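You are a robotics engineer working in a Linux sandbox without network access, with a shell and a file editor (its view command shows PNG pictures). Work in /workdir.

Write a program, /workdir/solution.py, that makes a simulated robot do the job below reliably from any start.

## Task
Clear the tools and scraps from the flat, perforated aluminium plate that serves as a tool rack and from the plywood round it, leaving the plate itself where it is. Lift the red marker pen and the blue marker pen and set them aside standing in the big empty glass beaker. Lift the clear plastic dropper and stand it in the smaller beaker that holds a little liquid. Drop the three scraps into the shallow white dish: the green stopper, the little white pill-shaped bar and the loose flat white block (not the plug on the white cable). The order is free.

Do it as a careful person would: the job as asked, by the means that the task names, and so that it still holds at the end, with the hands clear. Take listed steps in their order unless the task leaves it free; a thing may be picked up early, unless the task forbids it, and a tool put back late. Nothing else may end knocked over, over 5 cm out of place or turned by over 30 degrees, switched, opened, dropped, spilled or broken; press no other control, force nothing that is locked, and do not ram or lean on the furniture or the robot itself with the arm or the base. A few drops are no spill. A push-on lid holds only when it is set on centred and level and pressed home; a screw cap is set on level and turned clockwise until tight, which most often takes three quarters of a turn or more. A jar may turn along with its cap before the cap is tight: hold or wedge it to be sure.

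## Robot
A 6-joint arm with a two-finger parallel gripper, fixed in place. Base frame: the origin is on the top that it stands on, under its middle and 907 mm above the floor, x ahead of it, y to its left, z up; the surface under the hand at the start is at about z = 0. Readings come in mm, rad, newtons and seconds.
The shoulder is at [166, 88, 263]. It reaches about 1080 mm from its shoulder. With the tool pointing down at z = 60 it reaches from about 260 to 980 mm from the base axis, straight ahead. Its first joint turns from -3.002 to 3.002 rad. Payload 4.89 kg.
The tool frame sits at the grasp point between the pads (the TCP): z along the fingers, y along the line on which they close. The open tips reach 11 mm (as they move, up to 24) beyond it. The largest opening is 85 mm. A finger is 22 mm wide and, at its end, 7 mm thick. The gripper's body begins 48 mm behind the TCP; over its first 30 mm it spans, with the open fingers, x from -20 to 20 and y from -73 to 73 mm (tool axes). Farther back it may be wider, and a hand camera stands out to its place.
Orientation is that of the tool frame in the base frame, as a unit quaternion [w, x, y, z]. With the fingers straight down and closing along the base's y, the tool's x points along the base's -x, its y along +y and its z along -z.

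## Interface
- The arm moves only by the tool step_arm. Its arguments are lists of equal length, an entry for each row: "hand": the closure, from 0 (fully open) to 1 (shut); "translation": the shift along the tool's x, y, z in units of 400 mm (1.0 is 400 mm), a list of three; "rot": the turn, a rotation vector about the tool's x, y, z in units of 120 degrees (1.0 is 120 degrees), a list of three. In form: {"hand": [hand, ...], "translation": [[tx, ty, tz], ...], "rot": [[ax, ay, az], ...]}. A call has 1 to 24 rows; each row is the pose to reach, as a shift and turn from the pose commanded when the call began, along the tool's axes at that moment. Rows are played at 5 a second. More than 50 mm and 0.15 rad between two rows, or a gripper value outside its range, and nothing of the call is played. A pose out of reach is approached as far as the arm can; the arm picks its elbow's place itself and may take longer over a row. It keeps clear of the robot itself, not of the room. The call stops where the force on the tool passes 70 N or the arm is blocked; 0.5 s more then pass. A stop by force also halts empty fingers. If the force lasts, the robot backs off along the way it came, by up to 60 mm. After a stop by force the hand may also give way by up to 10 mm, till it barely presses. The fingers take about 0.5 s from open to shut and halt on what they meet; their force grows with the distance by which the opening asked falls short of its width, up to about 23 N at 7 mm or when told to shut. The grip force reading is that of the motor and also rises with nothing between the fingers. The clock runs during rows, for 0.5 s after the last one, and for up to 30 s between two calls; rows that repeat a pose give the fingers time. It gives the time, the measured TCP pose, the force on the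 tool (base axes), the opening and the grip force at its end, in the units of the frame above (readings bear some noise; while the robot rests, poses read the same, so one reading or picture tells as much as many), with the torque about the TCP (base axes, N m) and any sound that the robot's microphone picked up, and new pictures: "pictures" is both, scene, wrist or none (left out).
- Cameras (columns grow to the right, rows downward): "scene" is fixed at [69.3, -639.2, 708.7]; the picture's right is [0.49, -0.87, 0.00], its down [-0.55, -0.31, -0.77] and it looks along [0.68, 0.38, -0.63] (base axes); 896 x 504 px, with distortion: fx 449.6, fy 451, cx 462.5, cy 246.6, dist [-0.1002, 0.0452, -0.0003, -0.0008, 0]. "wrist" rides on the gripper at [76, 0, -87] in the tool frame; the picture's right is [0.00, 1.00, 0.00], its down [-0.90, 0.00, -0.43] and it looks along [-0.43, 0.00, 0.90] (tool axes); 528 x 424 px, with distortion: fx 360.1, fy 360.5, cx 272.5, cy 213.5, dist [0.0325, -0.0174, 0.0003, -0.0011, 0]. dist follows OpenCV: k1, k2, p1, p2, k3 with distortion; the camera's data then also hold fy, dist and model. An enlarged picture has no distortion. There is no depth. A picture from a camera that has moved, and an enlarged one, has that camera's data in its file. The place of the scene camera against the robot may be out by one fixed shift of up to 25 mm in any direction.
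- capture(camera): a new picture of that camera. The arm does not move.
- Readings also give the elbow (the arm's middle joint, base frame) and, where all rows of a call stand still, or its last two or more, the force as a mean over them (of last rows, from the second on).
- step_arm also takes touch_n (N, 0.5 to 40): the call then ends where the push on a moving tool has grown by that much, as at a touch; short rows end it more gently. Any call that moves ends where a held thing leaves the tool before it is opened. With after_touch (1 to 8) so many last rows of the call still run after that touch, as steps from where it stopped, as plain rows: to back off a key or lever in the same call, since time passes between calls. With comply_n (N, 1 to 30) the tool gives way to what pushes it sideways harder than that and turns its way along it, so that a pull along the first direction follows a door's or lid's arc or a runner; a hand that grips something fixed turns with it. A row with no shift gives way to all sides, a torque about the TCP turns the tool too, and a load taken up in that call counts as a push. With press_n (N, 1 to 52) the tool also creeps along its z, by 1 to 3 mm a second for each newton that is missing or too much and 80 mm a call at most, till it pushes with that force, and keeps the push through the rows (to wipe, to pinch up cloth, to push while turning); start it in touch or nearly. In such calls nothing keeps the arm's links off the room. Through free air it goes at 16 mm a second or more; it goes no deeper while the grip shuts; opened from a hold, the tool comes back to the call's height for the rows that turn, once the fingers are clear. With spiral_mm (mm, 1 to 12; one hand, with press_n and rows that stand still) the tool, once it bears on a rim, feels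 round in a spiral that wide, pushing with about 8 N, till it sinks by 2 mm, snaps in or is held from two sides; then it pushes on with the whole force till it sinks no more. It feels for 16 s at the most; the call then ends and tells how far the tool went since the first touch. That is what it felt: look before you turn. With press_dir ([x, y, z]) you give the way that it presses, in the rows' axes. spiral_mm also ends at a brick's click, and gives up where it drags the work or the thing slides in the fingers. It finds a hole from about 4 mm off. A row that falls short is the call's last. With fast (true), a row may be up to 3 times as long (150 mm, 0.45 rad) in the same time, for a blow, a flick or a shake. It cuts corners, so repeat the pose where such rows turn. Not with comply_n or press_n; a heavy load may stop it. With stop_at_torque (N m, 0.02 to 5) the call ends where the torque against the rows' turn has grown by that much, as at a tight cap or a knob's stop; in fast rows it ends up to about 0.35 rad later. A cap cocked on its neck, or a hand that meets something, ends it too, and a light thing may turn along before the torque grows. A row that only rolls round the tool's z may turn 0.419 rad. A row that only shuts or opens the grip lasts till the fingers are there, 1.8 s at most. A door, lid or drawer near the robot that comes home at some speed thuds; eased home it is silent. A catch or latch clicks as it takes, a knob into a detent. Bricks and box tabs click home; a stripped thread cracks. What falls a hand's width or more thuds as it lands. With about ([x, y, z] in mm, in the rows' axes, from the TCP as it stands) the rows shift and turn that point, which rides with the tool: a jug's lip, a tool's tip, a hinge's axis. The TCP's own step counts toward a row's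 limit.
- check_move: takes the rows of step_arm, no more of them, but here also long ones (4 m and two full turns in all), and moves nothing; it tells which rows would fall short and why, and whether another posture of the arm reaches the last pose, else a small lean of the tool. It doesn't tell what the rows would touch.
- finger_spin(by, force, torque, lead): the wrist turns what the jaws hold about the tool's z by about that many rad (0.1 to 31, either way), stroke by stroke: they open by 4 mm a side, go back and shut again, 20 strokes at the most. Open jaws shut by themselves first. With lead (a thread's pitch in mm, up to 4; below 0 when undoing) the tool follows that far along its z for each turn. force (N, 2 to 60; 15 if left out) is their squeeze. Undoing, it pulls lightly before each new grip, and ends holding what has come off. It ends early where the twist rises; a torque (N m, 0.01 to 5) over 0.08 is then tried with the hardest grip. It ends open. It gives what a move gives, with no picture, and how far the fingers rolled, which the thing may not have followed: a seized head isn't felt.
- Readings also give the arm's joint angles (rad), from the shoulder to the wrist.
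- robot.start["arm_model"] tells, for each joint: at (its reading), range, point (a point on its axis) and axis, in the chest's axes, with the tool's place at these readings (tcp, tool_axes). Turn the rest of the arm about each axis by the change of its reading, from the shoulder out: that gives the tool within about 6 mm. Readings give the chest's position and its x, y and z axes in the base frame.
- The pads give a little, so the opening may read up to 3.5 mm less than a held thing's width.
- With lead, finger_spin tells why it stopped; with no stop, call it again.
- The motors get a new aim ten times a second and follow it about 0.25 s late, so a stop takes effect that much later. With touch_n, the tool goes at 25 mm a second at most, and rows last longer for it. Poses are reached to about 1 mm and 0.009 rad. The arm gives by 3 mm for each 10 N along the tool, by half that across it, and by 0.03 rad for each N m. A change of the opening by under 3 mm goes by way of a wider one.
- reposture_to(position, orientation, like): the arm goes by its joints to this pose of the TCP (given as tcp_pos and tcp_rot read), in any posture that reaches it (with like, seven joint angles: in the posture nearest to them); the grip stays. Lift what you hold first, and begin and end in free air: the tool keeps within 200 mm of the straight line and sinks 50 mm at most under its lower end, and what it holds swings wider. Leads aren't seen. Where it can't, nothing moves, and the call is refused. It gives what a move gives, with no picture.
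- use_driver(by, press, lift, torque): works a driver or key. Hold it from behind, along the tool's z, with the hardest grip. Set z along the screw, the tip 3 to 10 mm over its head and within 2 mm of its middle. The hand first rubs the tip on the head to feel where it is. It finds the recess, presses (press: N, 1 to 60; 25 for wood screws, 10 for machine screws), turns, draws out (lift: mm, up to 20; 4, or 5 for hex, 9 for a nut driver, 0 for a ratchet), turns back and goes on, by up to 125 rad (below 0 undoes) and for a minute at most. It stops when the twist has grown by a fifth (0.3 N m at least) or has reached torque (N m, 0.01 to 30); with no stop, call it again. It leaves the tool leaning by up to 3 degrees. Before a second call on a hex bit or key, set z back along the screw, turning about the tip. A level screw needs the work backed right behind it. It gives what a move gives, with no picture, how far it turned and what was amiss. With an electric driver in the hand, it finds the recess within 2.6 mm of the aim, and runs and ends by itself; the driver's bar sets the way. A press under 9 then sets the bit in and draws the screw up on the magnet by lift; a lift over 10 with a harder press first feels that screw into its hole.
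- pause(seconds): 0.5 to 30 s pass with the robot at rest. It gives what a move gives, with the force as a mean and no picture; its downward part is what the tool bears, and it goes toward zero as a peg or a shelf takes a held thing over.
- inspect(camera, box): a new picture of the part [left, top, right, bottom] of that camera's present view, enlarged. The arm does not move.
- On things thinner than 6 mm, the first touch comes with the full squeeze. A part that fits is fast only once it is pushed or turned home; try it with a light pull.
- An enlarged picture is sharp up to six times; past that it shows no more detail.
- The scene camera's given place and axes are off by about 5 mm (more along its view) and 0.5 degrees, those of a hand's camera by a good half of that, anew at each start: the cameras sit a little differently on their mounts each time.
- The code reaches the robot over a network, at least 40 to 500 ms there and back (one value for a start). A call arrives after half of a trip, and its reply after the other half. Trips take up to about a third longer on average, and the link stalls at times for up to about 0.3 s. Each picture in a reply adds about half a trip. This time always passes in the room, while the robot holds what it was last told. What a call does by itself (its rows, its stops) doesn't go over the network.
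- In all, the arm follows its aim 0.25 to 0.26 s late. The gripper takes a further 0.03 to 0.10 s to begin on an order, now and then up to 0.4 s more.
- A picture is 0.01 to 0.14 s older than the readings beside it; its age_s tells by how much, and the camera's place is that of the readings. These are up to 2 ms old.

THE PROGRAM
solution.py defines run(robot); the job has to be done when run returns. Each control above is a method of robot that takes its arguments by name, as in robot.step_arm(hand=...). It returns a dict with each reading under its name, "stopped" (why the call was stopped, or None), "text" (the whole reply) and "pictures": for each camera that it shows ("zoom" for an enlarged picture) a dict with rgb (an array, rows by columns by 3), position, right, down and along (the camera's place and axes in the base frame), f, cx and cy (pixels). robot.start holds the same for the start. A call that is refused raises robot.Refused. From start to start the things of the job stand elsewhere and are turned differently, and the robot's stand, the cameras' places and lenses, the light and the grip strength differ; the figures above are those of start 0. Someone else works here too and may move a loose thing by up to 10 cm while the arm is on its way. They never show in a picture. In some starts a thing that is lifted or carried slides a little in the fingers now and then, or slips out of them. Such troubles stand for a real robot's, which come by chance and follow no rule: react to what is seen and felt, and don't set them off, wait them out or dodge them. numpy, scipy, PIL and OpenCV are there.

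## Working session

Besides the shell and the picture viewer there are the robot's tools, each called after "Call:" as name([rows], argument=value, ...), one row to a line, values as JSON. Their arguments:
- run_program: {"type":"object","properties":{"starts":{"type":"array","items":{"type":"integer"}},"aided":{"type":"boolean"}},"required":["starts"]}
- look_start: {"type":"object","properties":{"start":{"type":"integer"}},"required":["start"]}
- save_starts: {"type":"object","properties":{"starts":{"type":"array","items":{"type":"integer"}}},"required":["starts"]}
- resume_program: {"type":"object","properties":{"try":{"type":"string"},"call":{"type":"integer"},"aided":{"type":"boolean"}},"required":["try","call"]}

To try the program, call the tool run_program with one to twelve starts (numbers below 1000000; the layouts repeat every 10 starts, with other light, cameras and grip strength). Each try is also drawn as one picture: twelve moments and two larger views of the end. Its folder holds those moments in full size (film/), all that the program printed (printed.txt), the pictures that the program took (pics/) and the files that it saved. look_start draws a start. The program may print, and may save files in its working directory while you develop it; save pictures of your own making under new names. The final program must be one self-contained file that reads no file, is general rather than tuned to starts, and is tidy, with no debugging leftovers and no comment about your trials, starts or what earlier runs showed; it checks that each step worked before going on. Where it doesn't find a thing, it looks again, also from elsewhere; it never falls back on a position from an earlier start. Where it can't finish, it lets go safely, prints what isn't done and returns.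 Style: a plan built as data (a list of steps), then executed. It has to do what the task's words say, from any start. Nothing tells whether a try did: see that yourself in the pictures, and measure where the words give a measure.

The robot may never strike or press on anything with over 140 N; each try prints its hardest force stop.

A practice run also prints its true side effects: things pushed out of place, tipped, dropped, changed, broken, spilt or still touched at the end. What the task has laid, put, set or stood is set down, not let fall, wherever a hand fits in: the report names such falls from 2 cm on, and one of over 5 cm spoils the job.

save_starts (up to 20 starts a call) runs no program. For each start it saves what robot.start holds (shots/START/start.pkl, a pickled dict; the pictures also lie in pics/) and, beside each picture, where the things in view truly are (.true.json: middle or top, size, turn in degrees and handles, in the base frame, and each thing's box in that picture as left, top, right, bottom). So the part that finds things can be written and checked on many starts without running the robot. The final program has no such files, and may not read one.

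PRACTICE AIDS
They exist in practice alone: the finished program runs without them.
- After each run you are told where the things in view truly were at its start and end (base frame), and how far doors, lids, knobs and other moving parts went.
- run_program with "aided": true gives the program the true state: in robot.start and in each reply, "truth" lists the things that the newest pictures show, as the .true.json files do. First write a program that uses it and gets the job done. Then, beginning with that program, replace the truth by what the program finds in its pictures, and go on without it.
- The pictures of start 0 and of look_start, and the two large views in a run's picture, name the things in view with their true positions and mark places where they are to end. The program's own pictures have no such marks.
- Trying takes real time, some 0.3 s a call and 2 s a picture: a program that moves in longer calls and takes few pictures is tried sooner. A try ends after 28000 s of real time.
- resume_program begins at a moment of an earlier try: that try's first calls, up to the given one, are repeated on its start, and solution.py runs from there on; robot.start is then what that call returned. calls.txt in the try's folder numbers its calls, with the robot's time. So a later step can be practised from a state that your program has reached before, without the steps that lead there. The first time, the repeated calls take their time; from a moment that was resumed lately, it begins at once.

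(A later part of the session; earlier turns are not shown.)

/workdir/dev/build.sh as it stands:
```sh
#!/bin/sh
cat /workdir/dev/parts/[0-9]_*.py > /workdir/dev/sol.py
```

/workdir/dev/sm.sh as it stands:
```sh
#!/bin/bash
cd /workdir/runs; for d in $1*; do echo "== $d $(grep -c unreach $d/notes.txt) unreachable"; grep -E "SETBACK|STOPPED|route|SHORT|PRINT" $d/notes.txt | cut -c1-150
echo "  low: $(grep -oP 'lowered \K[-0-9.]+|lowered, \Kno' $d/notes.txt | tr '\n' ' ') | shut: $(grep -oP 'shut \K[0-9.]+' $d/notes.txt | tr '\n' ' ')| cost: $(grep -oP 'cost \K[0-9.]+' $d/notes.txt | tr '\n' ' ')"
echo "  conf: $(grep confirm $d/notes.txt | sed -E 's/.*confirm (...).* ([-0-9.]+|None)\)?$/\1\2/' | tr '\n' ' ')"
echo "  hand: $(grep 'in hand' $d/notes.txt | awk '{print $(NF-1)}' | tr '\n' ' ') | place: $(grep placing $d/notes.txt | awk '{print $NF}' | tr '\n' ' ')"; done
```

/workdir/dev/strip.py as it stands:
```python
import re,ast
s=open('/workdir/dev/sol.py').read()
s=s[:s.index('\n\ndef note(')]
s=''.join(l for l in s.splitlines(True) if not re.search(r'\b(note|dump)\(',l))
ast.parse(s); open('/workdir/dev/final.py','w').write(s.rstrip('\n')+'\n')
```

Call:
run_program(starts=[30,31,33,34,35,36,37], aided=true)

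```text
start 30: the program ran to its end; ended at 720 s after 385 calls; force stops 0; side effects: none; picture: runs/014_start30/film.png
truly, at the start (base frame, mm): marker pen middle [639.0, -148.0, 19.0], turned 134.0 degrees; lab beaker middle [571.0, -551.0, 48.0], turned -144.0 degrees; marker pen middle [879.0, -304.0, 21.0], turned 42.0 degrees; dropper middle [737.0, -240.0, 9.0], turned 119.0 degrees; small beaker middle [532.0, -457.0, 37.0], turned -46.0 degrees; green tube stopper middle [747.0, -115.0, 10.0], turned -91.0 degrees; weighing boat middle [693.0, -424.0, 10.0], turned -45.0 degrees; white ptfe spacer middle [517.0, -285.0, 4.0], turned 36.0 degrees; large stir bar middle [853.0, -301.0, 16.0], turned -165.0 degrees; white data connector middle [623.0, -462.0, 4.0], turned -40.0 degrees
truly, at the end (base frame, mm): marker pen middle [560.0, -546.0, 71.0], turned 36.0 degrees; lab beaker middle [569.0, -551.0, 48.0], turned -142.0 degrees; marker pen middle [558.0, -565.0, 71.0], turned 21.0 degrees; dropper middle [524.0, -475.0, 71.0], turned 72.0 degrees; small beaker middle [532.0, -457.0, 37.0], turned -46.0 degrees; green tube stopper middle [666.0, -432.0, 14.0], turned 58.0 degrees; weighing boat middle [693.0, -424.0, 10.0], turned -45.0 degrees; white ptfe spacer middle [712.0, -436.0, 8.0], turned -32.0 degrees; large stir bar middle [687.0, -400.0, 8.0], turned 148.0 degrees; white data connector middle [623.0, -462.0, 4.0], turned -40.0 degrees; white data cable middle [695.0, -271.0, 6.0]
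All things are in their places.

start 31: the program ran to its end; ended at 481 s after 327 calls; force stops 0; side effects: none; picture: runs/014_start31/film.png
truly, at the start (base frame, mm): marker pen middle [675.0, -193.0, 19.0], turned -28.0 degrees; lab beaker middle [338.0, -379.0, 48.0], turned -91.0 degrees; marker pen middle [848.0, -406.0, 15.0], turned -110.0 degrees; dropper middle [811.0, -280.0, 7.0], turned 45.0 degrees; small beaker middle [571.0, -623.0, 37.0], turned 144.0 degrees; green tube stopper middle [816.0, -343.0, 10.0], turned -156.0 degrees; weighing boat middle [729.0, -459.0, 10.0], turned -45.0 degrees; white ptfe spacer middle [669.0, -232.0, 4.0], turned -160.0 degrees; large stir bar middle [870.0, -315.0, 16.0], turned 42.0 degrees; vial cap middle [552.0, -128.0, 65.0], turned -45.0 degrees; vial cap middle [539.0, -116.0, 65.0], turned -45.0 degrees; aluminum vial block middle [552.0, -167.0, 33.0], turned -45.0 degrees; open vial middle [442.0, -74.0, 58.0], turned -45.0 degrees; open vial middle [461.0, -55.0, 58.0], turned -45.0 degrees; white data cable middle [732.0, -307.0, 6.0]
truly, at the end (base frame, mm): marker pen middle [333.0, -364.0, 72.0], turned -173.0 degrees; lab beaker middle [338.0, -379.0, 48.0], turned -91.0 degrees; marker pen middle [336.0, -392.0, 69.0], turned 48.0 degrees; dropper middle [558.0, -635.0, 72.0], turned 48.0 degrees; small beaker middle [571.0, -623.0, 37.0], turned 144.0 degrees; green tube stopper middle [702.0, -465.0, 14.0], turned -122.0 degrees; weighing boat middle [729.0, -459.0, 10.0], turned -45.0 degrees; white ptfe spacer middle [745.0, -470.0, 8.0], turned 148.0 degrees; large stir bar middle [725.0, -433.0, 8.0], turned -32.0 degrees; white data connector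 middle [659.0, -498.0, 4.0], turned -40.0 degrees
All things are in their places.

start 33: the program ran to its end; ended at 510 s after 317 calls; force stops 0; side effects: none; picture: runs/014_start33/film.png
truly, at the start (base frame, mm): marker pen middle [651.0, -325.0, 9.0], turned -130.0 degrees; lab beaker middle [309.0, -321.0, 48.0], turned 144.0 degrees; marker pen middle [806.0, -366.0, 9.0], turned -43.0 degrees; dropper middle [776.0, -245.0, 7.0], turned 45.0 degrees; small beaker middle [439.0, -609.0, 37.0], turned -140.0 degrees; green tube stopper middle [816.0, -322.0, 10.0], turned -103.0 degrees; weighing boat middle [693.0, -424.0, 10.0], turned -45.0 degrees; white ptfe spacer middle [610.0, -263.0, 4.0], turned 179.0 degrees; large stir bar middle [865.0, -331.0, 16.0], turned 119.0 degrees; open vial middle [426.0, -19.0, 58.0], turned -45.0 degrees; vial cap middle [504.0, -80.0, 65.0], turned -45.0 degrees; steel tweezers middle [480.0, 216.0, 18.0], turned 100.0 degrees; second tweezer leg middle [477.0, 204.0, 18.0], turned to 0.0 degrees (shut 0.0, open 4.0); first tweezer leg middle [508.0, 218.0, 18.0], turned to 0.0 degrees (shut 0.0, open 4.0); steel tweezers middle [512.0, 231.0, 18.0], turned 102.0 degrees; open vial middle [407.0, -38.0, 58.0], turned -45.0 degrees
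truly, at the end (base frame, mm): marker pen middle [316.0, -304.0, 72.0], turned 162.0 degrees; lab beaker middle [309.0, -321.0, 48.0], turned 144.0 degrees; marker pen middle [299.0, -329.0, 68.0], turned 12.0 degrees; dropper middle [426.0, -621.0, 72.0], turned 44.0 degrees; small beaker middle [439.0, -609.0, 37.0], turned -140.0 degrees; green tube stopper middle [667.0, -432.0, 14.0], turned -122.0 degrees; weighing boat middle [693.0, -424.0, 10.0], turned -45.0 degrees; white ptfe spacer middle [711.0, -434.0, 8.0], turned 148.0 degrees; large stir bar middle [688.0, -399.0, 8.0], turned 149.0 degrees; white data connector middle [623.0, -463.0, 4.0], turned -40.0 degrees
truly, parts that move: second tweezer leg turns from 0 (shut) to 4 (open) degrees: 0 at the start, 0 to 0 on the way, 0 at the end; first tweezer leg turns from 0 (shut) to 4 (open) degrees: 0 at the start, 0 to 0 on the way, 0 at the end
All things are in their places.

start 34: the program ran to its end; ended at 451 s after 316 calls; force stops 0; side effects: none; picture: runs/014_start34/film.png
truly, at the start (base frame, mm): marker pen middle [822.0, -172.0, 18.0], turned -107.0 degrees; lab beaker middle [360.0, -380.0, 48.0], turned -17.0 degrees; marker pen middle [915.0, -341.0, 21.0], turned 45.0 degrees; dropper middle [682.0, -264.0, 7.0], turned -62.0 degrees; small beaker middle [393.0, -544.0, 37.0], turned -46.0 degrees; green tube stopper middle [837.0, -409.0, 10.0], turned -164.0 degrees; weighing boat middle [729.0, -459.0, 10.0], turned -45.0 degrees; white ptfe spacer middle [592.0, -337.0, 4.0], turned 145.0 degrees; large stir bar middle [811.0, -374.0, 4.0], turned 68.0 degrees; vial cap middle [539.0, -116.0, 65.0], turned -45.0 degrees; open vial middle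 [461.0, -55.0, 58.0], turned -45.0 degrees; vial cap middle [552.0, -128.0, 65.0], turned -45.0 degrees; open vial middle [442.0, -74.0, 58.0], turned -45.0 degrees; sample vial middle [539.0, -116.0, 49.0], turned -45.0 degrees; sample vial middle [552.0, -128.0, 49.0], turned -45.0 degrees; washer middle [445.0, -43.0, 14.0], turned -47.0 degrees
truly, at the end (base frame, mm): marker pen middle [358.0, -392.0, 67.0], turned 26.0 degrees; lab beaker middle [360.0, -381.0, 48.0], turned -17.0 degrees; marker pen middle [345.0, -376.0, 71.0], turned -10.0 degrees; dropper middle [379.0, -555.0, 72.0], turned 36.0 degrees; small beaker middle [393.0, -544.0, 37.0], turned -46.0 degrees; green tube stopper middle [702.0, -465.0, 14.0], turned -122.0 degrees; weighing boat middle [729.0, -459.0, 10.0], turned -45.0 degrees; white ptfe spacer middle [745.0, -470.0, 8.0], turned 148.0 degrees; large stir bar middle [722.0, -433.0, 8.0], turned 148.0 degrees; white data connector middle [659.0, -498.0, 4.0], turned -40.0 degrees
All things are in their places.

start 35: the program ran to its end; ended at 456 s after 316 calls; force stops 0; side effects: none; picture: runs/014_start35/film.png
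truly, at the start (base frame, mm): marker pen middle [788.0, -84.0, 20.0], turned 61.0 degrees; lab beaker middle [442.0, -264.0, 48.0], turned -127.0 degrees; marker pen middle [886.0, -242.0, 21.0], turned 48.0 degrees; dropper middle [776.0, -175.0, 7.0], turned 45.0 degrees; small beaker middle [411.0, -494.0, 37.0], turned 173.0 degrees; green tube stopper middle [798.0, -247.0, 10.0], turned -41.0 degrees; weighing boat middle [716.0, -358.0, 10.0], turned 45.0 degrees; white ptfe spacer middle [637.0, -167.0, 4.0], turned -31.0 degrees; large stir bar middle [840.0, -184.0, 16.0], turned 144.0 degrees; steel tweezers middle [512.0, 302.0, 18.0], turned 102.0 degrees; solvent vial middle [751.0, 220.0, 67.0], turned -45.0 degrees; first tweezer leg middle [508.0, 289.0, 18.0], turned to 0.0 degrees (shut 0.0, open 4.0); steel tweezers middle [481.0, 286.0, 18.0], turned 100.0 degrees; syringe plunger middle [722.0, 242.0, 37.0], slid to 0.0 (shut 0.0, open 30.0); second tweezer leg middle [477.0, 274.0, 18.0], turned to 0.0 degrees (shut 0.0, open 4.0); solvent vial cap middle [756.0, 224.0, 67.0], turned -45.0 degrees
truly, at the end (base frame, mm): marker pen middle [424.0, -273.0, 71.0], turned 78.0 degrees; lab beaker middle [442.0, -265.0, 48.0], turned -126.0 degrees; marker pen middle [442.0, -278.0, 69.0], turned 73.0 degrees; dropper middle [398.0, -508.0, 72.0], turned 40.0 degrees; small beaker middle [411.0, -494.0, 37.0], turned 173.0 degrees; green tube stopper middle [691.0, -367.0, 14.0], turned -117.0 degrees; weighing boat middle [716.0, -358.0, 10.0], turned 45.0 degrees; white ptfe spacer middle [733.0, -368.0, 8.0], turned -27.0 degrees; large stir bar middle [709.0, -334.0, 8.0], turned 153.0 degrees; white data connector middle [623.0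, -392.0, 4.0], turned -40.0 degrees
truly, parts that move: first tweezer leg turns from 0 (shut) to 4 (open) degrees: 0 at the start, 0 to 0 on the way, 0 at the end; syringe plunger slides from 0 (shut) to 30 (open) mm: 0 at the start, 0 to 0 on the way, 0 at the end; second tweezer leg turns from 0 (shut) to 4 (open) degrees: 0 at the start, 0 to 0 on the way, 0 at the end
All things are in their places.

start 36: the program ran to its end; ended at 473 s after 316 calls; force stops 0; side effects: none; picture: runs/014_start36/film.png
truly, at the start (base frame, mm): marker pen middle [705.0, -124.0, 9.0], turned -120.0 degrees; lab beaker middle [230.0, -326.0, 48.0], turned -4.0 degrees; marker pen middle [879.0, -306.0, 21.0], turned 45.0 degrees; dropper middle [672.0, -214.0, 7.0], turned -43.0 degrees; small beaker middle [484.0, -628.0, 37.0], turned 175.0 degrees; green tube stopper middle [863.0, -240.0, 22.0], turned -45.0 degrees; weighing boat middle [693.0, -424.0, 10.0], turned -45.0 degrees; white ptfe spacer middle [643.0, -241.0, 4.0], turned -38.0 degrees; large stir bar middle [855.0, -369.0, 4.0], turned 92.0 degrees; vial cap middle [517.0, -93.0, 65.0], turned -45.0 degrees; aluminum vial block middle [516.0, -131.0, 33.0], turned -45.0 degrees; vial cap middle [504.0, -80.0, 65.0], turned -45.0 degrees; sample vial middle [517.0, -93.0, 49.0], turned -45.0 degrees; sample vial middle [504.0, -80.0, 49.0], turned -45.0 degrees; open vial middle [407.0, -38.0, 58.0], turned -45.0 degrees; white data connector middle [623.0, -462.0, 4.0], turned -40.0 degrees
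truly, at the end (base frame, mm): marker pen middle [234.0, -338.0, 70.0], turned -119.0 degrees; lab beaker middle [229.0, -324.0, 48.0], turned -2.0 degrees; marker pen middle [216.0, -320.0, 68.0], turned 35.0 degrees; dropper middle [472.0, -642.0, 72.0], turned 59.0 degrees; small beaker middle [484.0, -628.0, 37.0], turned 175.0 degrees; green tube stopper middle [668.0, -431.0, 14.0], turned -121.0 degrees; weighing boat middle [693.0, -424.0, 10.0], turned -45.0 degrees; white ptfe spacer middle [710.0, -435.0, 8.0], turned -31.0 degrees; large stir bar middle [687.0, -399.0, 8.0], turned 149.0 degrees; white data connector middle [623.0, -463.0, 4.0], turned -40.0 degrees
All things are in their places.

start 37: the program ran to its end; ended at 527 s after 333 calls; force stops 0; side effects: none; picture: runs/014_start37/film.png
truly, at the start (base frame, mm): marker pen middle [589.0, -227.0, 9.0], turned -13.0 degrees; lab beaker middle [308.0, -339.0, 48.0], turned -177.0 degrees; marker pen middle [839.0, -331.0, 15.0], turned -114.0 degrees; dropper middle [731.0, -132.0, 3.0], turned 71.0 degrees; small beaker middle [522.0, -380.0, 37.0], turned 22.0 degrees; green tube stopper middle [871.0, -231.0, 22.0], turned 168.0 degrees; weighing boat middle [728.0, -389.0, 10.0], turned -45.0 degrees; white ptfe spacer middle [790.0, -123.0, 4.0], turned -121.0 degrees; large stir bar middle [818.0, -255.0, 4.0], turned -145.0 degrees; steel tweezers middle [547.0, 266.0, 18.0], turned 102.0 degrees; first tweezer leg middle [544.0, 254.0, 18.0], turned to 0.0 degrees (shut 0.0, open 4.0); steel tweezers middle [516.0, 251.0, 18.0], turned 100.0 degrees; second tweezer leg middle [512.0, 239.0, 18.0], turned to 0.0 degrees (shut 0.0, open 4.0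); ferrule middle [479.0, 264.0, 17.0], turned -48.0 degrees; reaction vial cap middle [338.0, 369.0, 151.0], turned -55.0 degrees; solvent vial middle [787.0, 184.0, 67.0], turned -45.0 degrees
truly, at the end (base frame, mm): marker pen middle [305.0, -328.0, 69.0], turned -63.0 degrees; lab beaker middle [305.0, -340.0, 48.0], turned -178.0 degrees; marker pen middle [287.0, -345.0, 71.0], turned 31.0 degrees; dropper middle [509.0, -397.0, 70.0], turned 43.0 degrees; small beaker middle [522.0, -380.0, 37.0], turned 22.0 degrees; green tube stopper middle [705.0, -397.0, 14.0], turned -118.0 degrees; weighing boat middle [728.0, -389.0, 10.0], turned -45.0 degrees; white ptfe spacer middle [747.0, -398.0, 8.0], turned -28.0 degrees; large stir bar middle [721.0, -364.0, 8.0], turned 151.0 degrees; white data connector middle [659.0, -427.0, 4.0], turned -40.0 degrees; white data cable middle [731.0, -237.0, 6.0]; aluminum vial block middle [552.0, -96.0, 33.0], turned -45.0 degrees; vial cap middle [552.0, -58.0, 65.0], turned -45.0 degrees
truly, parts that move: first tweezer leg turns from 0 (shut) to 4 (open) degrees: 0 at the start, 0 to 0 on the way, 0 at the end; second tweezer leg turns from 0 (shut) to 4 (open) degrees: 0 at the start, 0 to 0 on the way, 0 at the end
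All things are in their places.
```

```bash
cd /workdir/dev; ./sm.sh 014 2>&1 | head -120
```

```text
== 014_start30 0 unreachable
[83 194s]   STOPPED stopped in row 8: the held thing left the tool; the commanded pose is now the measured one
[83 194s] SETBACK block it slipped out of the fingers
[94 209s] SETBACK bar there is too little room for the fingers
[385 719s] PRINT All things are in their places.
  low: no 9.2 no no 8.8 no 56.1 8.9 2.5 7.8 0.8 7.2 0.9 7.2  | shut: 14.0 20.0 16.7 16.7 13.0 19.9 8.7 | cost: 0.0 0.0 12.6 0.4 0.4 3.0 0.0 0.8 
  conf: sto0.82 blu0.34 blu0.34 red0.41 dro0.71 sto0.82 blo0.8 sto0.82 blo0.8 bar0.71 sto0.82 blo0.77 bar0.71 blu0.34 red0.41 dro0.7 
  hand: 0.64 0.64 0.65 0.74  | place: 1.7 2.3 2.7 1.4 
== 014_start31 1 unreachable
[190 305s] SETBACK red pen there is too little room for the fingers
[327 480s] PRINT All things are in their places.
  low: no 7.6 0.6 6.7 no 7.7 no 9.1 1.9 6.2 no 6.1  | shut: 13.9 19.8 9.1 17.0 12.9 16.8 | cost: 0.4 0.3 1.0 0.8 4.4 0.0 4.2 
  conf: sto0.8 sto0.82 blo0.77 sto0.8 blo0.73 bar0.55 blu0.3 dro0.63 blu0.23 red0.57 sto0.81 blo0.74 bar0.63 blu0.22 red0.56 dro0.63 
  hand: 0.57 0.64 0.63  | place: 1.9 1.1 6.5 6.6 
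== 014_start33 0 unreachable
[317 510s] PRINT All things are in their places.
  low: 1.9 7.8 1.7 7.0 no 7.8 no 8.8 3.7 7.3 1.2 7.3  | shut: 14.1 19.9 8.6 16.8 17.0 12.9 | cost: 0.6 1.8 1.1 0.0 0.3 0.0 
  conf: sto0.82 sto0.81 blo0.78 sto0.82 blo0.78 bar0.69 blu0.3 blu0.26 red0.64 dro0.61 sto0.82 blo0.77 bar0.7 blu0.27 red0.63 dro0.6 
  hand: 0.47 0.61 0.56  | place: 1.8 4.9 1.1 
== 014_start34 0 unreachable
[316 450s] PRINT All things are in their places.
  low: no 7.2 1.7 6.8 no 7.8 no 8.9 no 7.9 1.8 7.1  | shut: 14.2 20.0 9.0 16.7 16.9 12.7 | cost: 0.9 0.9 0.4 0.9 1.1 2.2 
  conf: sto0.82 sto0.81 blo0.8 sto0.81 blo0.79 bar0.7 blu0.3 blu0.34 red0.31 dro0.59 sto0.82 blo0.79 bar0.7 blu0.34 red0.32 dro0.6 
  hand: 0.47 0.53 0.54  | place: 1.7 2.3 1.2 
== 014_start35 0 unreachable
[316 456s] PRINT All things are in their places.
  low: no 6.9 1.0 6.8 1.2 8.3 no 9.8 no 9.9 no 7.1  | shut: 13.9 19.9 8.9 16.9 16.9 12.7 | cost: 0.0 0.2 0.6 0.3 0.0 0.2 
  conf: sto0.82 sto0.82 blo0.78 sto0.82 blo0.79 bar0.74 blu0.52 blu0.3 red0.49 dro0.6 sto0.82 blo0.78 bar0.77 blu0.3 red0.49 dro0.6 
  hand: 0.59 0.6 0.56  | place: 2.0 3.6 1.1 
== 014_start36 0 unreachable
[316 473s] PRINT All things are in their places.
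  low: no 7.9 0.8 11.6 no 14.8 no 9.0 no 8.5 1.6 7.7  | shut: 14.1 20.0 9.0 17.0 20.4 12.9 | cost: 0.4 0.0 1.9 0.4 0.5 1.6 
  conf: sto0.81 sto0.82 blo0.78 sto0.82 blo0.77 bar0.72 blu0.36 blu0.36 red0.27 dro0.5 sto0.82 blo0.75 bar0.72 blu0.36 red0.28 dro0.51 
  hand: 0.65 0.9 0.43  | place: 2.0 2.2 1.6 
== 014_start37 0 unreachable
[333 526s] PRINT All things are in their places.
  low: no 5.5 0.6 7.1 1.6 6.7 no 9.8 no 50.4 8.6 1.4 7.2  | shut: 14.2 20.0 8.9 16.8 16.9 12.8 | cost: 0.5 0.0 1.6 0.5 0.0 0.0 
  conf: sto0.82 sto0.82 blo0.75 sto0.81 blo0.75 bar0.64 blu0.23 blu0.27 red0.37 dro0.66 sto0.82 blo0.77 bar0.68 blu0.32 red0.37 dro0.67 
  hand: 0.63 0.67 0.66 0.78  | place: 1.8 2.2 2.1 1.1 
```

```bash
cd /workdir/dev; ./build.sh; python strip.py; wc final.py; sed -n 1,420p final.py
```

```text
 1430  9043 72579 final.py
"""Clears the tool rack: the pens and the dropper are stood in their beakers, the scraps laid in the dish.

All things are found with the hand camera, by fitting their shapes to pictures from several sides. The same
pictures give a height map, against which grasps, ways and placings are planned. Lengths are in mm.
"""
from collections import namedtuple
from dataclasses import dataclass, replace
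from functools import lru_cache
from itertools import product

import cv2
import numpy as np
from scipy import ndimage
from scipy.spatial.transform import Rotation, Slerp

Step = namedtuple("Step", "action thing place spot", defaults=[None])

# A spot is given from the dish's middle: away from the robot, and to the left.
PLAN = [
    Step("lay", "stopper", "dish", spot=(-18, -19)),
    Step("lay", "block", "dish", spot=(20, 0)),
    Step("lay", "bar", "dish", spot=(-18, 19)),
    Step("stand", "blue pen", "big beaker"),
    Step("stand", "red pen", "big beaker"),
    Step("stand", "dropper", "small beaker"),
]

# The plan is gone through in rounds; each accepts a grasp up to this cost, so that crowded things wait for their neighbours.
ROUNDS = (4, 12, 20, 30, 30, 30, 30, 30)

# Views of the whole bench: the camera's place, and the place that it looks at.
SURVEY = [((330, -380, 450), (370, -420), 0), ((470, -570, 450), (490, -530), 90), ((620, -420, 430), (670, -380), -90),
          ((700, -320, 380), (780, -260), 150), ((720, -250, 400), (810, -290), 0), ((640, -130, 420), (700, -190), 90),
          ((690, -140, 400), (700, -20), 60), ((560, -170, 410), (600, -50), -30), ((470, -230, 430), (530, -200), -90)]
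BENCH, BENCH_MIDDLE = (150, -720, 1040, 0), np.array([560.0, -340.0, 0.0])

RANDOM = np.random.default_rng(0)
UP = np.array([0.0, 0.0, 1.0])
CAMERA_AT = np.array([76.0, 0.0, -87.0])
CAMERA_PITCH = np.arctan2(0.43, 0.903)
WIDEST = 85.0


class Setback(Exception):
    """A step went wrong in a way that another attempt may mend."""


# ---------------------------------------------------------------- geometry

def norm(v):
    return np.linalg.norm(v, axis=-1)


def dot(a, b):
    return (a * b).sum(-1)


def unit(v):
    return v / np.maximum(norm(v), 1e-9)[..., None]


def heading(angle):
    return np.stack([np.cos(angle), np.sin(angle), np.zeros_like(angle)], -1)


def bearing(v):
    return np.arctan2(v[..., 1], v[..., 0])


def turn(vector):
    return Rotation.from_rotvec(vector).as_matrix()


def frame(x, z):
    return np.stack(np.broadcast_arrays(x, np.cross(z, x), z), -1)


def carried(points, p, R):
    """Points of the tool frame, in the room, for one pose or for many."""
    return points @ np.swapaxes(R, -1, -2) + p[..., None, :]


def circle(radius, z=0.0, first=0.0, last=2 * np.pi, count=12):
    return heading(np.linspace(first, last, count, endpoint=False)) * radius + UP * z


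def lattice(*ranges):
    return np.stack(np.meshgrid(*ranges, indexing="ij"), -1).reshape(-1, len(ranges))


def short(value, wanted):
    """By how much a value falls short of what is wanted."""
    return np.maximum(wanted - value, 0)


def climb(score, start, spread, rounds=9, tries=120):
    """Random search that narrows round its best guesses."""
    best, scatter = np.array(start, float), np.diag(np.square(spread))
    for _ in range(rounds):
        guesses = RANDOM.multivariate_normal(best, scatter, tries, method="eigh", check_valid="ignore")
        guesses[0] = best
        elite = guesses[np.argsort(-score(guesses))[:tries // 8]]
        scatter = 0.25 * scatter + 0.75 * (elite - best).T @ (elite - best) / len(elite)
        best = elite.mean(0)
    finalists = np.array([best, elite[0]])
    values = score(finalists)
    return finalists[values.argmax()], values.max()


def best_within(score, low, high, tries=1500, seeds=3):
    """The best parameters between two bounds: wide sampling, then a climb from the best samples."""
    low, high = np.array(low, float), np.array(high, float)
    guesses = RANDOM.uniform(low, high, (tries, len(low)))

    def bounded(values):
        inside = values.clip(low, high)
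        return score(inside) - norm((values - inside) / (high - low))
    results = [climb(bounded, guess, (high - low) / 8, 12) for guess in guesses[np.argsort(-score(guesses))[:seeds]]]
    best, value = max(results, key=lambda result: result[1])
    return best.clip(low, high), value


# ---------------------------------------------------------------- the arm and its hand

def tip_depth(gap):
    """How far the fingertips reach beyond the TCP at this opening."""
    return np.sqrt(57.5 ** 2 - (gap / 2 - 5.7) ** 2) - 33.0


# One finger as boxes (low corner, high corner), measured from the inner edge of its tip.
FINGER = np.array([[(-11, 0, -38), (11, 7.5, 0)], [(-11, 7.5, -38), (11, 14, -10)],
                   [(-14, 0, -54), (14, 19, -33)], [(-20, -6, -80), (20, 38, -51)]], float)
FINGER_POINTS = np.vstack([lattice(*map(np.linspace, *box, (5, 3, 3))) for box in FINGER])
BODY_POINTS = np.vstack([circle(44, z, count=16) for z in (-60, -80, -105, -135, -170, -205)]
                        + [lattice((58, 82, 106), (-24, 0, 24), (-124, -100, -76))])
JOINT_POINTS = np.vstack([circle(65, -45, count=8), circle(30, -70, count=4)])  # the underside of a wrist joint


def on_fingers(points, gap):
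    """Points given on one finger, on both of them in the tool frame, for one opening or for many."""
    shift = np.stack([np.zeros_like(gap), gap / 2, tip_depth(gap)], -1)[..., None, :]
    return np.concatenate([points + shift, (points + shift) * [1, -1, 1]], -2)


def under_wrist(joints):
    return (joints[..., None, :] + JOINT_POINTS).reshape(len(joints), -1, 3)


def pose_of(reply):
    w, x, y, z = reply["tcp_rot"]
    return np.array(reply["tcp_pos"], float), Rotation.from_quat([x, y, z, w]).as_matrix()


def camera_pose(eye, target, azimuth, lead=np.radians(8)):
    """The tool's pose that puts the camera at eye, with the target a little above the picture's middle."""
    along = unit(target - eye)
    right = unit(np.cross(heading(azimuth), along))
    R = frame(np.cross(right, along), along) @ turn([0, CAMERA_PITCH - lead, 0])
    return eye - R @ CAMERA_AT, R


class Kinematics:
    """The arm with its elbow up, in closed form."""

    TURNING = [0, 1, 3, 4, 5, 6]
    SWING = 1.85  # with the first joint turned farther back, the wrist can meet the robot's body

    def __init__(self, start):
        model = start["arm_model"]
        point, axis, self.limits = (np.array(model[key])[self.TURNING] for key in ("point", "axis", "range"))
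        self.limits[0] = -self.SWING, self.SWING
        self.origin = point[0] + start["chest position"]
        self.upper, self.fore = (norm(np.cross(point[i + 1] - point[i], axis[1])) for i in (1, 2))
        self.offset = (point[4] - point[0]) @ axis[1]
        self.wrist = abs((point[5] - point[4]) @ axis[4])
        self.hand = (np.array(model["tcp"]) - point[4]) @ axis[5]

    def forward(self, joints):
        """The tool's pose, and the places of the three joints of the wrist."""
        out, side = heading(joints[..., 0]), heading(joints[..., 0] + np.pi / 2)
        _, q1, q2, q3, q4, q5 = np.moveaxis(joints[..., None], -2, 0)
        pitch = q1 + q2 - q3
        u = np.cos(pitch) * out - np.sin(pitch) * UP
        z = np.cos(q4) * side - np.sin(q4) * (np.sin(pitch) * out + np.cos(pitch) * UP)
        x = -u * np.cos(q5) - np.cross(z, u) * np.sin(q5)
        reach = self.upper * np.sin(q1) + self.fore * np.sin(q1 + q2)
        rise = self.upper * np.cos(q1) + self.fore * np.cos(q1 + q2)
        wrist = np.stack([self.origin + reach * out + rise * UP, self.offset * side, self.wrist * u], -2).cumsum(-2)
        return wrist[..., -1, :] + self.hand * z, frame(x, z), wrist

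    def inverse(self, p, R):
        """The joint angles for poses, and the slack that they leave (below 0: out of reach)."""
        x, z = R[..., 0], R[..., 2]
        centre = p - self.hand * z - self.origin
        radius = norm(centre[..., :2])
        q0 = bearing(centre) - np.arcsin(self.offset / np.maximum(radius, self.offset))
        out, side = heading(q0), heading(q0 + np.pi / 2)
        q4 = np.arccos(dot(z, side).clip(-1, 1))
        pitch = np.arctan2(-dot(z, out), -z[..., 2])
        u = np.cos(pitch)[..., None] * out - np.sin(pitch)[..., None] * UP
        a, b = dot(centre - self.wrist * u, out), (centre - self.wrist * u)[..., 2]
        bend = (a * a + b * b - self.upper ** 2 - self.fore ** 2) / (2 * self.upper * self.fore)
        q2 = np.arccos(bend.clip(-1, 1))
        q1 = np.arctan2(a, b) - np.arctan2(self.fore * np.sin(q2), self.upper + self.fore * np.cos(q2))
        joints = np.stack([q0, q1, q2, q1 + q2 - pitch, q4, np.arctan2(-dot(x, np.cross(z, u)), -dot(x, u))], -1)
        within = np.minimum(joints - self.limits[:, 0], self.limits[:, 1] - joints).min(-1)
        return joints, np.min([within - 0.08, (radius - self.offset - 110) / 200, 2 * (0.97 - abs(bend)), np.sin(q4) - 0.45], 0)

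    def slack(self, p, R):
        return self.inverse(p, R)[1]


class Arm:
    """Moves the tool through poses given in the base frame."""

    def __init__(self, robot):
        self.robot, self.reply, self.kinematics = robot, robot.start, Kinematics(robot.start)
        self.closure = 0.0

    @property
    def pose(self):
        return pose_of(self.reply)

    @property
    def gap(self):
        return np.float64(self.reply["finger_gap"])

    @property
    def joints(self):
        return np.array(self.reply["joint angles"])[Kinematics.TURNING]

    def rows(self, places, turns, closures):
        """Poses as the robot takes them; turns of over half a circle keep their direction."""
        p, R = self.pose
        vectors = Rotation.from_matrix(R.T @ turns).as_rotvec()
        for before, vector in zip(vectors, vectors[1:]):
            if norm(vector - before) > np.pi:
                vector -= 2 * np.pi * unit(vector)
        return {"hand": [float(closure) for closure in closures], "translation": ((places - p) @ R / 400).tolist(),
                "rot": (vectors / np.radians(120)).tolist()}

    def reaches(self, places, turns):
        """Whether the robot can take the tool through these poses, 24 at the most."""
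        try:
            return "would fall short" not in self.robot.check_move(**self.rows(places, turns, [self.closure] * len(places)))["text"]
        except self.robot.Refused:
            return False

    def play(self, places, turns, closures=None, **options):
        """Plays poses row by row. Returns why the arm stopped early, if it did."""
        closures = [self.closure] * len(places) if closures is None else closures
        for first in range(0, len(places), 24):
            part = slice(first, first + 24)
            try:
                self.reply = self.robot.step_arm(**self.rows(places[part], turns[part], closures[part]), **options)
            except self.robot.Refused as refusal:
                raise Setback(f"a move was refused: {refusal}") from refusal
            if self.reply["stopped"]:
                break
        return self.reply["stopped"]

    def follow(self, places, turns, stride, **options):
        """Follows a finely given path, in rows of at most stride mm."""
        angles = Rotation.from_matrix(np.swapaxes(turns[:-1], 1, 2) @ turns[1:]).magnitude()
        effort = np.append(0, np.cumsum(np.maximum(norm(np.diff(places, axis=0)) / stride, angles / 0.12) + 1e-9))
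        marks = np.linspace(0, effort[-1], int(np.ceil(effort[-1])) + 1)[1:]
        marks = np.append(marks, marks[-1])
        rows = np.column_stack([np.interp(marks, effort, column) for column in places.T])
        return self.play(rows, Slerp(effort, Rotation.from_matrix(turns))(marks).as_matrix(), **options)

    def line(self, p, R, stride=25.0, **options):
        """Goes straight to a place, or through several."""
        places = np.vstack([self.pose[0], p])
        return self.follow(places, np.array([self.pose[1]] + [R] * (len(places) - 1)), stride, **options)

    def grip(self, *gaps):
        """Takes the fingers through these openings, with the tool at rest."""
        closures = [min(max(1 - gap / WIDEST, 0), 1) for gap in gaps + gaps[-1:]]
        self.closure = closures[-1]
        self.play(*(np.array([part] * len(closures)) for part in self.pose), closures)


# ---------------------------------------------------------------- pictures

def blur(image, sigma):
    return cv2.GaussianBlur(image, (0, 0), sigma)


def disc(radius):
    size = 2 * int(round(radius)) + 1
    return cv2.getStructuringElement(cv2.MORPH_ELLIPSE, (size, size))


def ramp(value, low, high):
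    return np.clip((value - low) / (high - low), 0, 1).astype(np.float32)


def lookup(image, pixels):
    """The image's values at these pixels; zero outside it."""
    count = pixels.size // 2
    flat = np.zeros((-(-count // 1024), 1024, 2), np.float32)
    flat.reshape(-1, 2)[:count] = pixels.reshape(-1, 2)
    values = cv2.remap(image, flat, None, cv2.INTER_LINEAR)
    return values.reshape(-1, *image.shape[2:])[:count].reshape(pixels.shape[:-1] + image.shape[2:])


# Kinds of evidence, from a shot's brightness, yellowness and redness as against the plywood's.
LAYERS = {
    "wood": lambda s: ramp(s.yellow, -0.17, -0.09) * ramp(s.yellow, 0.35, 0.25) * ramp(s.red, -0.15, -0.08) * ramp(s.red, 0.3, 0.15),
    "red": lambda s: ramp(s.red - 0.3 * s.yellow, 0.15, 0.6),
    "blue": lambda s: ramp(s.yellow, -0.42, -0.8),
    "faint red": lambda s: ramp(s.red - 0.3 * s.yellow, 0.05, 0.4),
    "faint blue": lambda s: ramp(s.yellow, -0.15, -0.45) + ramp(s.yellow, -0.45, -0.9),
    "green": lambda s: ramp(s.red - 0.4 * s.yellow, -0.2, -0.65) * ramp(s.yellow, -0.3, -0.1),
    "white": lambda s: ramp(s.yellow, -0.14, -0.23) * ramp(s.yellow, -0.62, -0.48) * ramp(s.light, -0.3, 0.05),
    "bright": lambda s: (s.light - 0.8 * np.clip(s.yellow, -0.33, 0.1)) / 0.35,
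    "grey": lambda s: np.clip(-s.yellow, -0.08, 0.24) / 0.13,
    "veil": lambda s: ramp(s.yellow, -0.06, -0.13) * ramp(s.yellow, -0.3, -0.24) * ramp(s.light, 0.25, 0.08) * ramp(s.light, -0.6, -0.35),
    "line": lambda s: ramp(cv2.morphologyEx(s.light, cv2.MORPH_BLACKHAT, disc(4)), 0.04, 0.35),
    "near line": lambda s: blur(cv2.dilate(s.layer("line")[..., 0], disc(1)), 0.8),
}


class Shot:
    """One undistorted picture of the hand camera, with its colours measured against the plywood's."""

    def __init__(self, reply, error, timber=None, masked=True):
        self.reply, picture = reply, reply["pictures"]["wrist"]
        self.K = np.array([[picture["f"], 0, picture["cx"]], [0, picture["fy"], picture["cy"]], [0, 0, 1]])
        size = picture["rgb"].shape[1::-1]
        maps = cv2.initUndistortRectifyMap(self.K, np.array(picture["dist"]), None, self.K, size, cv2.CV_32FC1)
        rgb = cv2.remap(picture["rgb"], *maps, cv2.INTER_CUBIC, borderMode=cv2.BORDER_REPLICATE).astype(np.float32)
        axes = np.column_stack([picture["right"], picture["down"], picture["along"]])
        self.given = np.array(picture["position"]), Rotation.from_matrix(axes).as_matrix()
        self.hand, self.gap = pose_of(reply), np.float64(reply["finger_gap"])
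        self.mount(error)
        self.open = self.past_fingers(rgb.shape[:2], 2 if error.any() else 15)
        r, g, b = np.log(blur(rgb, 0.6) + 6).transpose(2, 0, 1)
        tone = np.dstack([(r + g + b) / 3, (r + g) / 2 - b, r - g])
        usual, leeway = ([4.9, 0.45, 0.17], [0.7, 0.25, 0.13]) if timber is None else (timber, [0.6, 0.13, 0.06])
        plywood = (abs(tone - usual) < leeway).all(2) & (self.open > 0)
        self.timber = np.median(tone[plywood], 0) if plywood.mean() > 0.04 else np.array(usual)
        self.light, self.yellow, self.red = np.float32(tone - self.timber).transpose(2, 0, 1).copy()
        if not masked:
            self.open[:] = 1

    def mount(self, error):
        """Sets the camera's true place, from the error of its mounting (a shift and a turn)."""
        self.eye = self.given[0] + self.given[1] @ error[:3]
        self.axes = self.given[1] @ turn(error[3:])

    def past_fingers(self, size, margin):
        mask = np.ones(size, np.float32)
        for box in FINGER:
            corners = self.project(carried(on_fingers(lattice(*box.T), self.gap), *self.hand))
            for part in np.split(np.int32(corners.clip(-3000, 3000)), 2):
                cv2.fillConvexPoly(mask, cv2.convexHull(part), 0)
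        return cv2.erode(mask, disc(margin), borderValue=0)

    def project(self, points):
        local = (points - self.eye) @ (self.axes @ self.K.T)
        return local[..., :2] / np.maximum(local[..., 2:], 1.0)

    def on_level(self, pixels, z):
        """Where the rays through these pixels reach the height z."""
        flat = (np.asarray(pixels, float) - self.K[:2, 2]) / np.diag(self.K)[:2]
        rays = flat @ self.axes[:, :2].T + self.axes[:, 2]
        return self.eye + rays * ((z - self.eye[2]) / np.minimum(rays[..., 2], -1e-3))[..., None]

    @lru_cache(maxsize=32)
    def layer(self, name):
        """The named kind of evidence, paired with the mask of what is in view."""
        return np.dstack([np.float32(LAYERS[name](self)), self.open])

    def sample(self, name, points):
        return lookup(self.layer(name), self.project(points))


def wood_grain(shot, sigma):
    """The plywood's grain at one scale, its slopes, and where it is valid."""
    mask = cv2.erode(np.float32(shot.layer("wood").min(2) > 0.5), disc(3), borderValue=0)
    fine, coarse = (blur(shot.light * mask, s) / (blur(mask, s) + 1e-4) for s in (sigma, 2.5 * sigma))
    return np.dstack([fine - coarse, *np.gradient(fine - coarse)[::-1], cv2.erode(mask, disc(sigma + 1), borderValue=0)])


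def grain_at(shot, grain, points, error):
    """The grain that a shot shows at these points, and how it changes with each part of the mounting error."""
    shot.mount(error)
    pixels = shot.project(points)
    found = lookup(grain, pixels)
    rows = [found[:, 0]]
    for nudge in np.diag([0.1] * 3 + [2e-4] * 3):
        shot.mount(error + nudge)
        rows.append(dot(shot.project(points) - pixels, found[:, 1:3]) / nudge.sum())
    return np.array(rows, np.float32)


def align_grain(shots, error, sigma):
    """Improves the mounting error, so that the shots agree better on the grain at one scale."""
    prior = np.diag(1 / np.array([1.8, 1.8, 5.0, 0.004, 0.004, 0.004]) ** 2)
    grid, grains = lattice(np.arange(150, 1000, 2.5), np.arange(-750, 0, 2.5), [0.0]), [wood_grain(shot, sigma) for shot in shots]
    seen = [np.flatnonzero(lookup(grain, shot.project(grid))[:, 3] > 0.99) for shot, grain in zip(shots, grains)]
    count = np.bincount(np.concatenate(seen), minlength=len(grid))
    seen = [cells[count[cells] > 1] for cells in seen]
    index = np.concatenate(seen)
    for _ in range(6):
        table = np.hstack([grain_at(shot, grain, grid[cells], error) for shot, grain, cells in zip(shots, grains, seen) if len(cells)])
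        for row in table:
            row -= np.bincount(index, row)[index] / count[index]
        misfit, slopes = table[0], table[1:]
        weighted = slopes / ((1.5 * np.median(abs(misfit))) ** 2 + misfit ** 2 / 4) / (20 * sigma ** 2)
        error = error - np.linalg.solve(weighted @ slopes.T + prior, weighted @ misfit + prior @ error)
    return error


def calibrate(shots):
    """The camera's mounting error that makes all shots agree on the grain of the bench's top."""
    error = np.zeros(6)
    for sigma in (5.0, 3.0, 1.8, 1.0):
        error = align_grain(shots, error, sigma)
```

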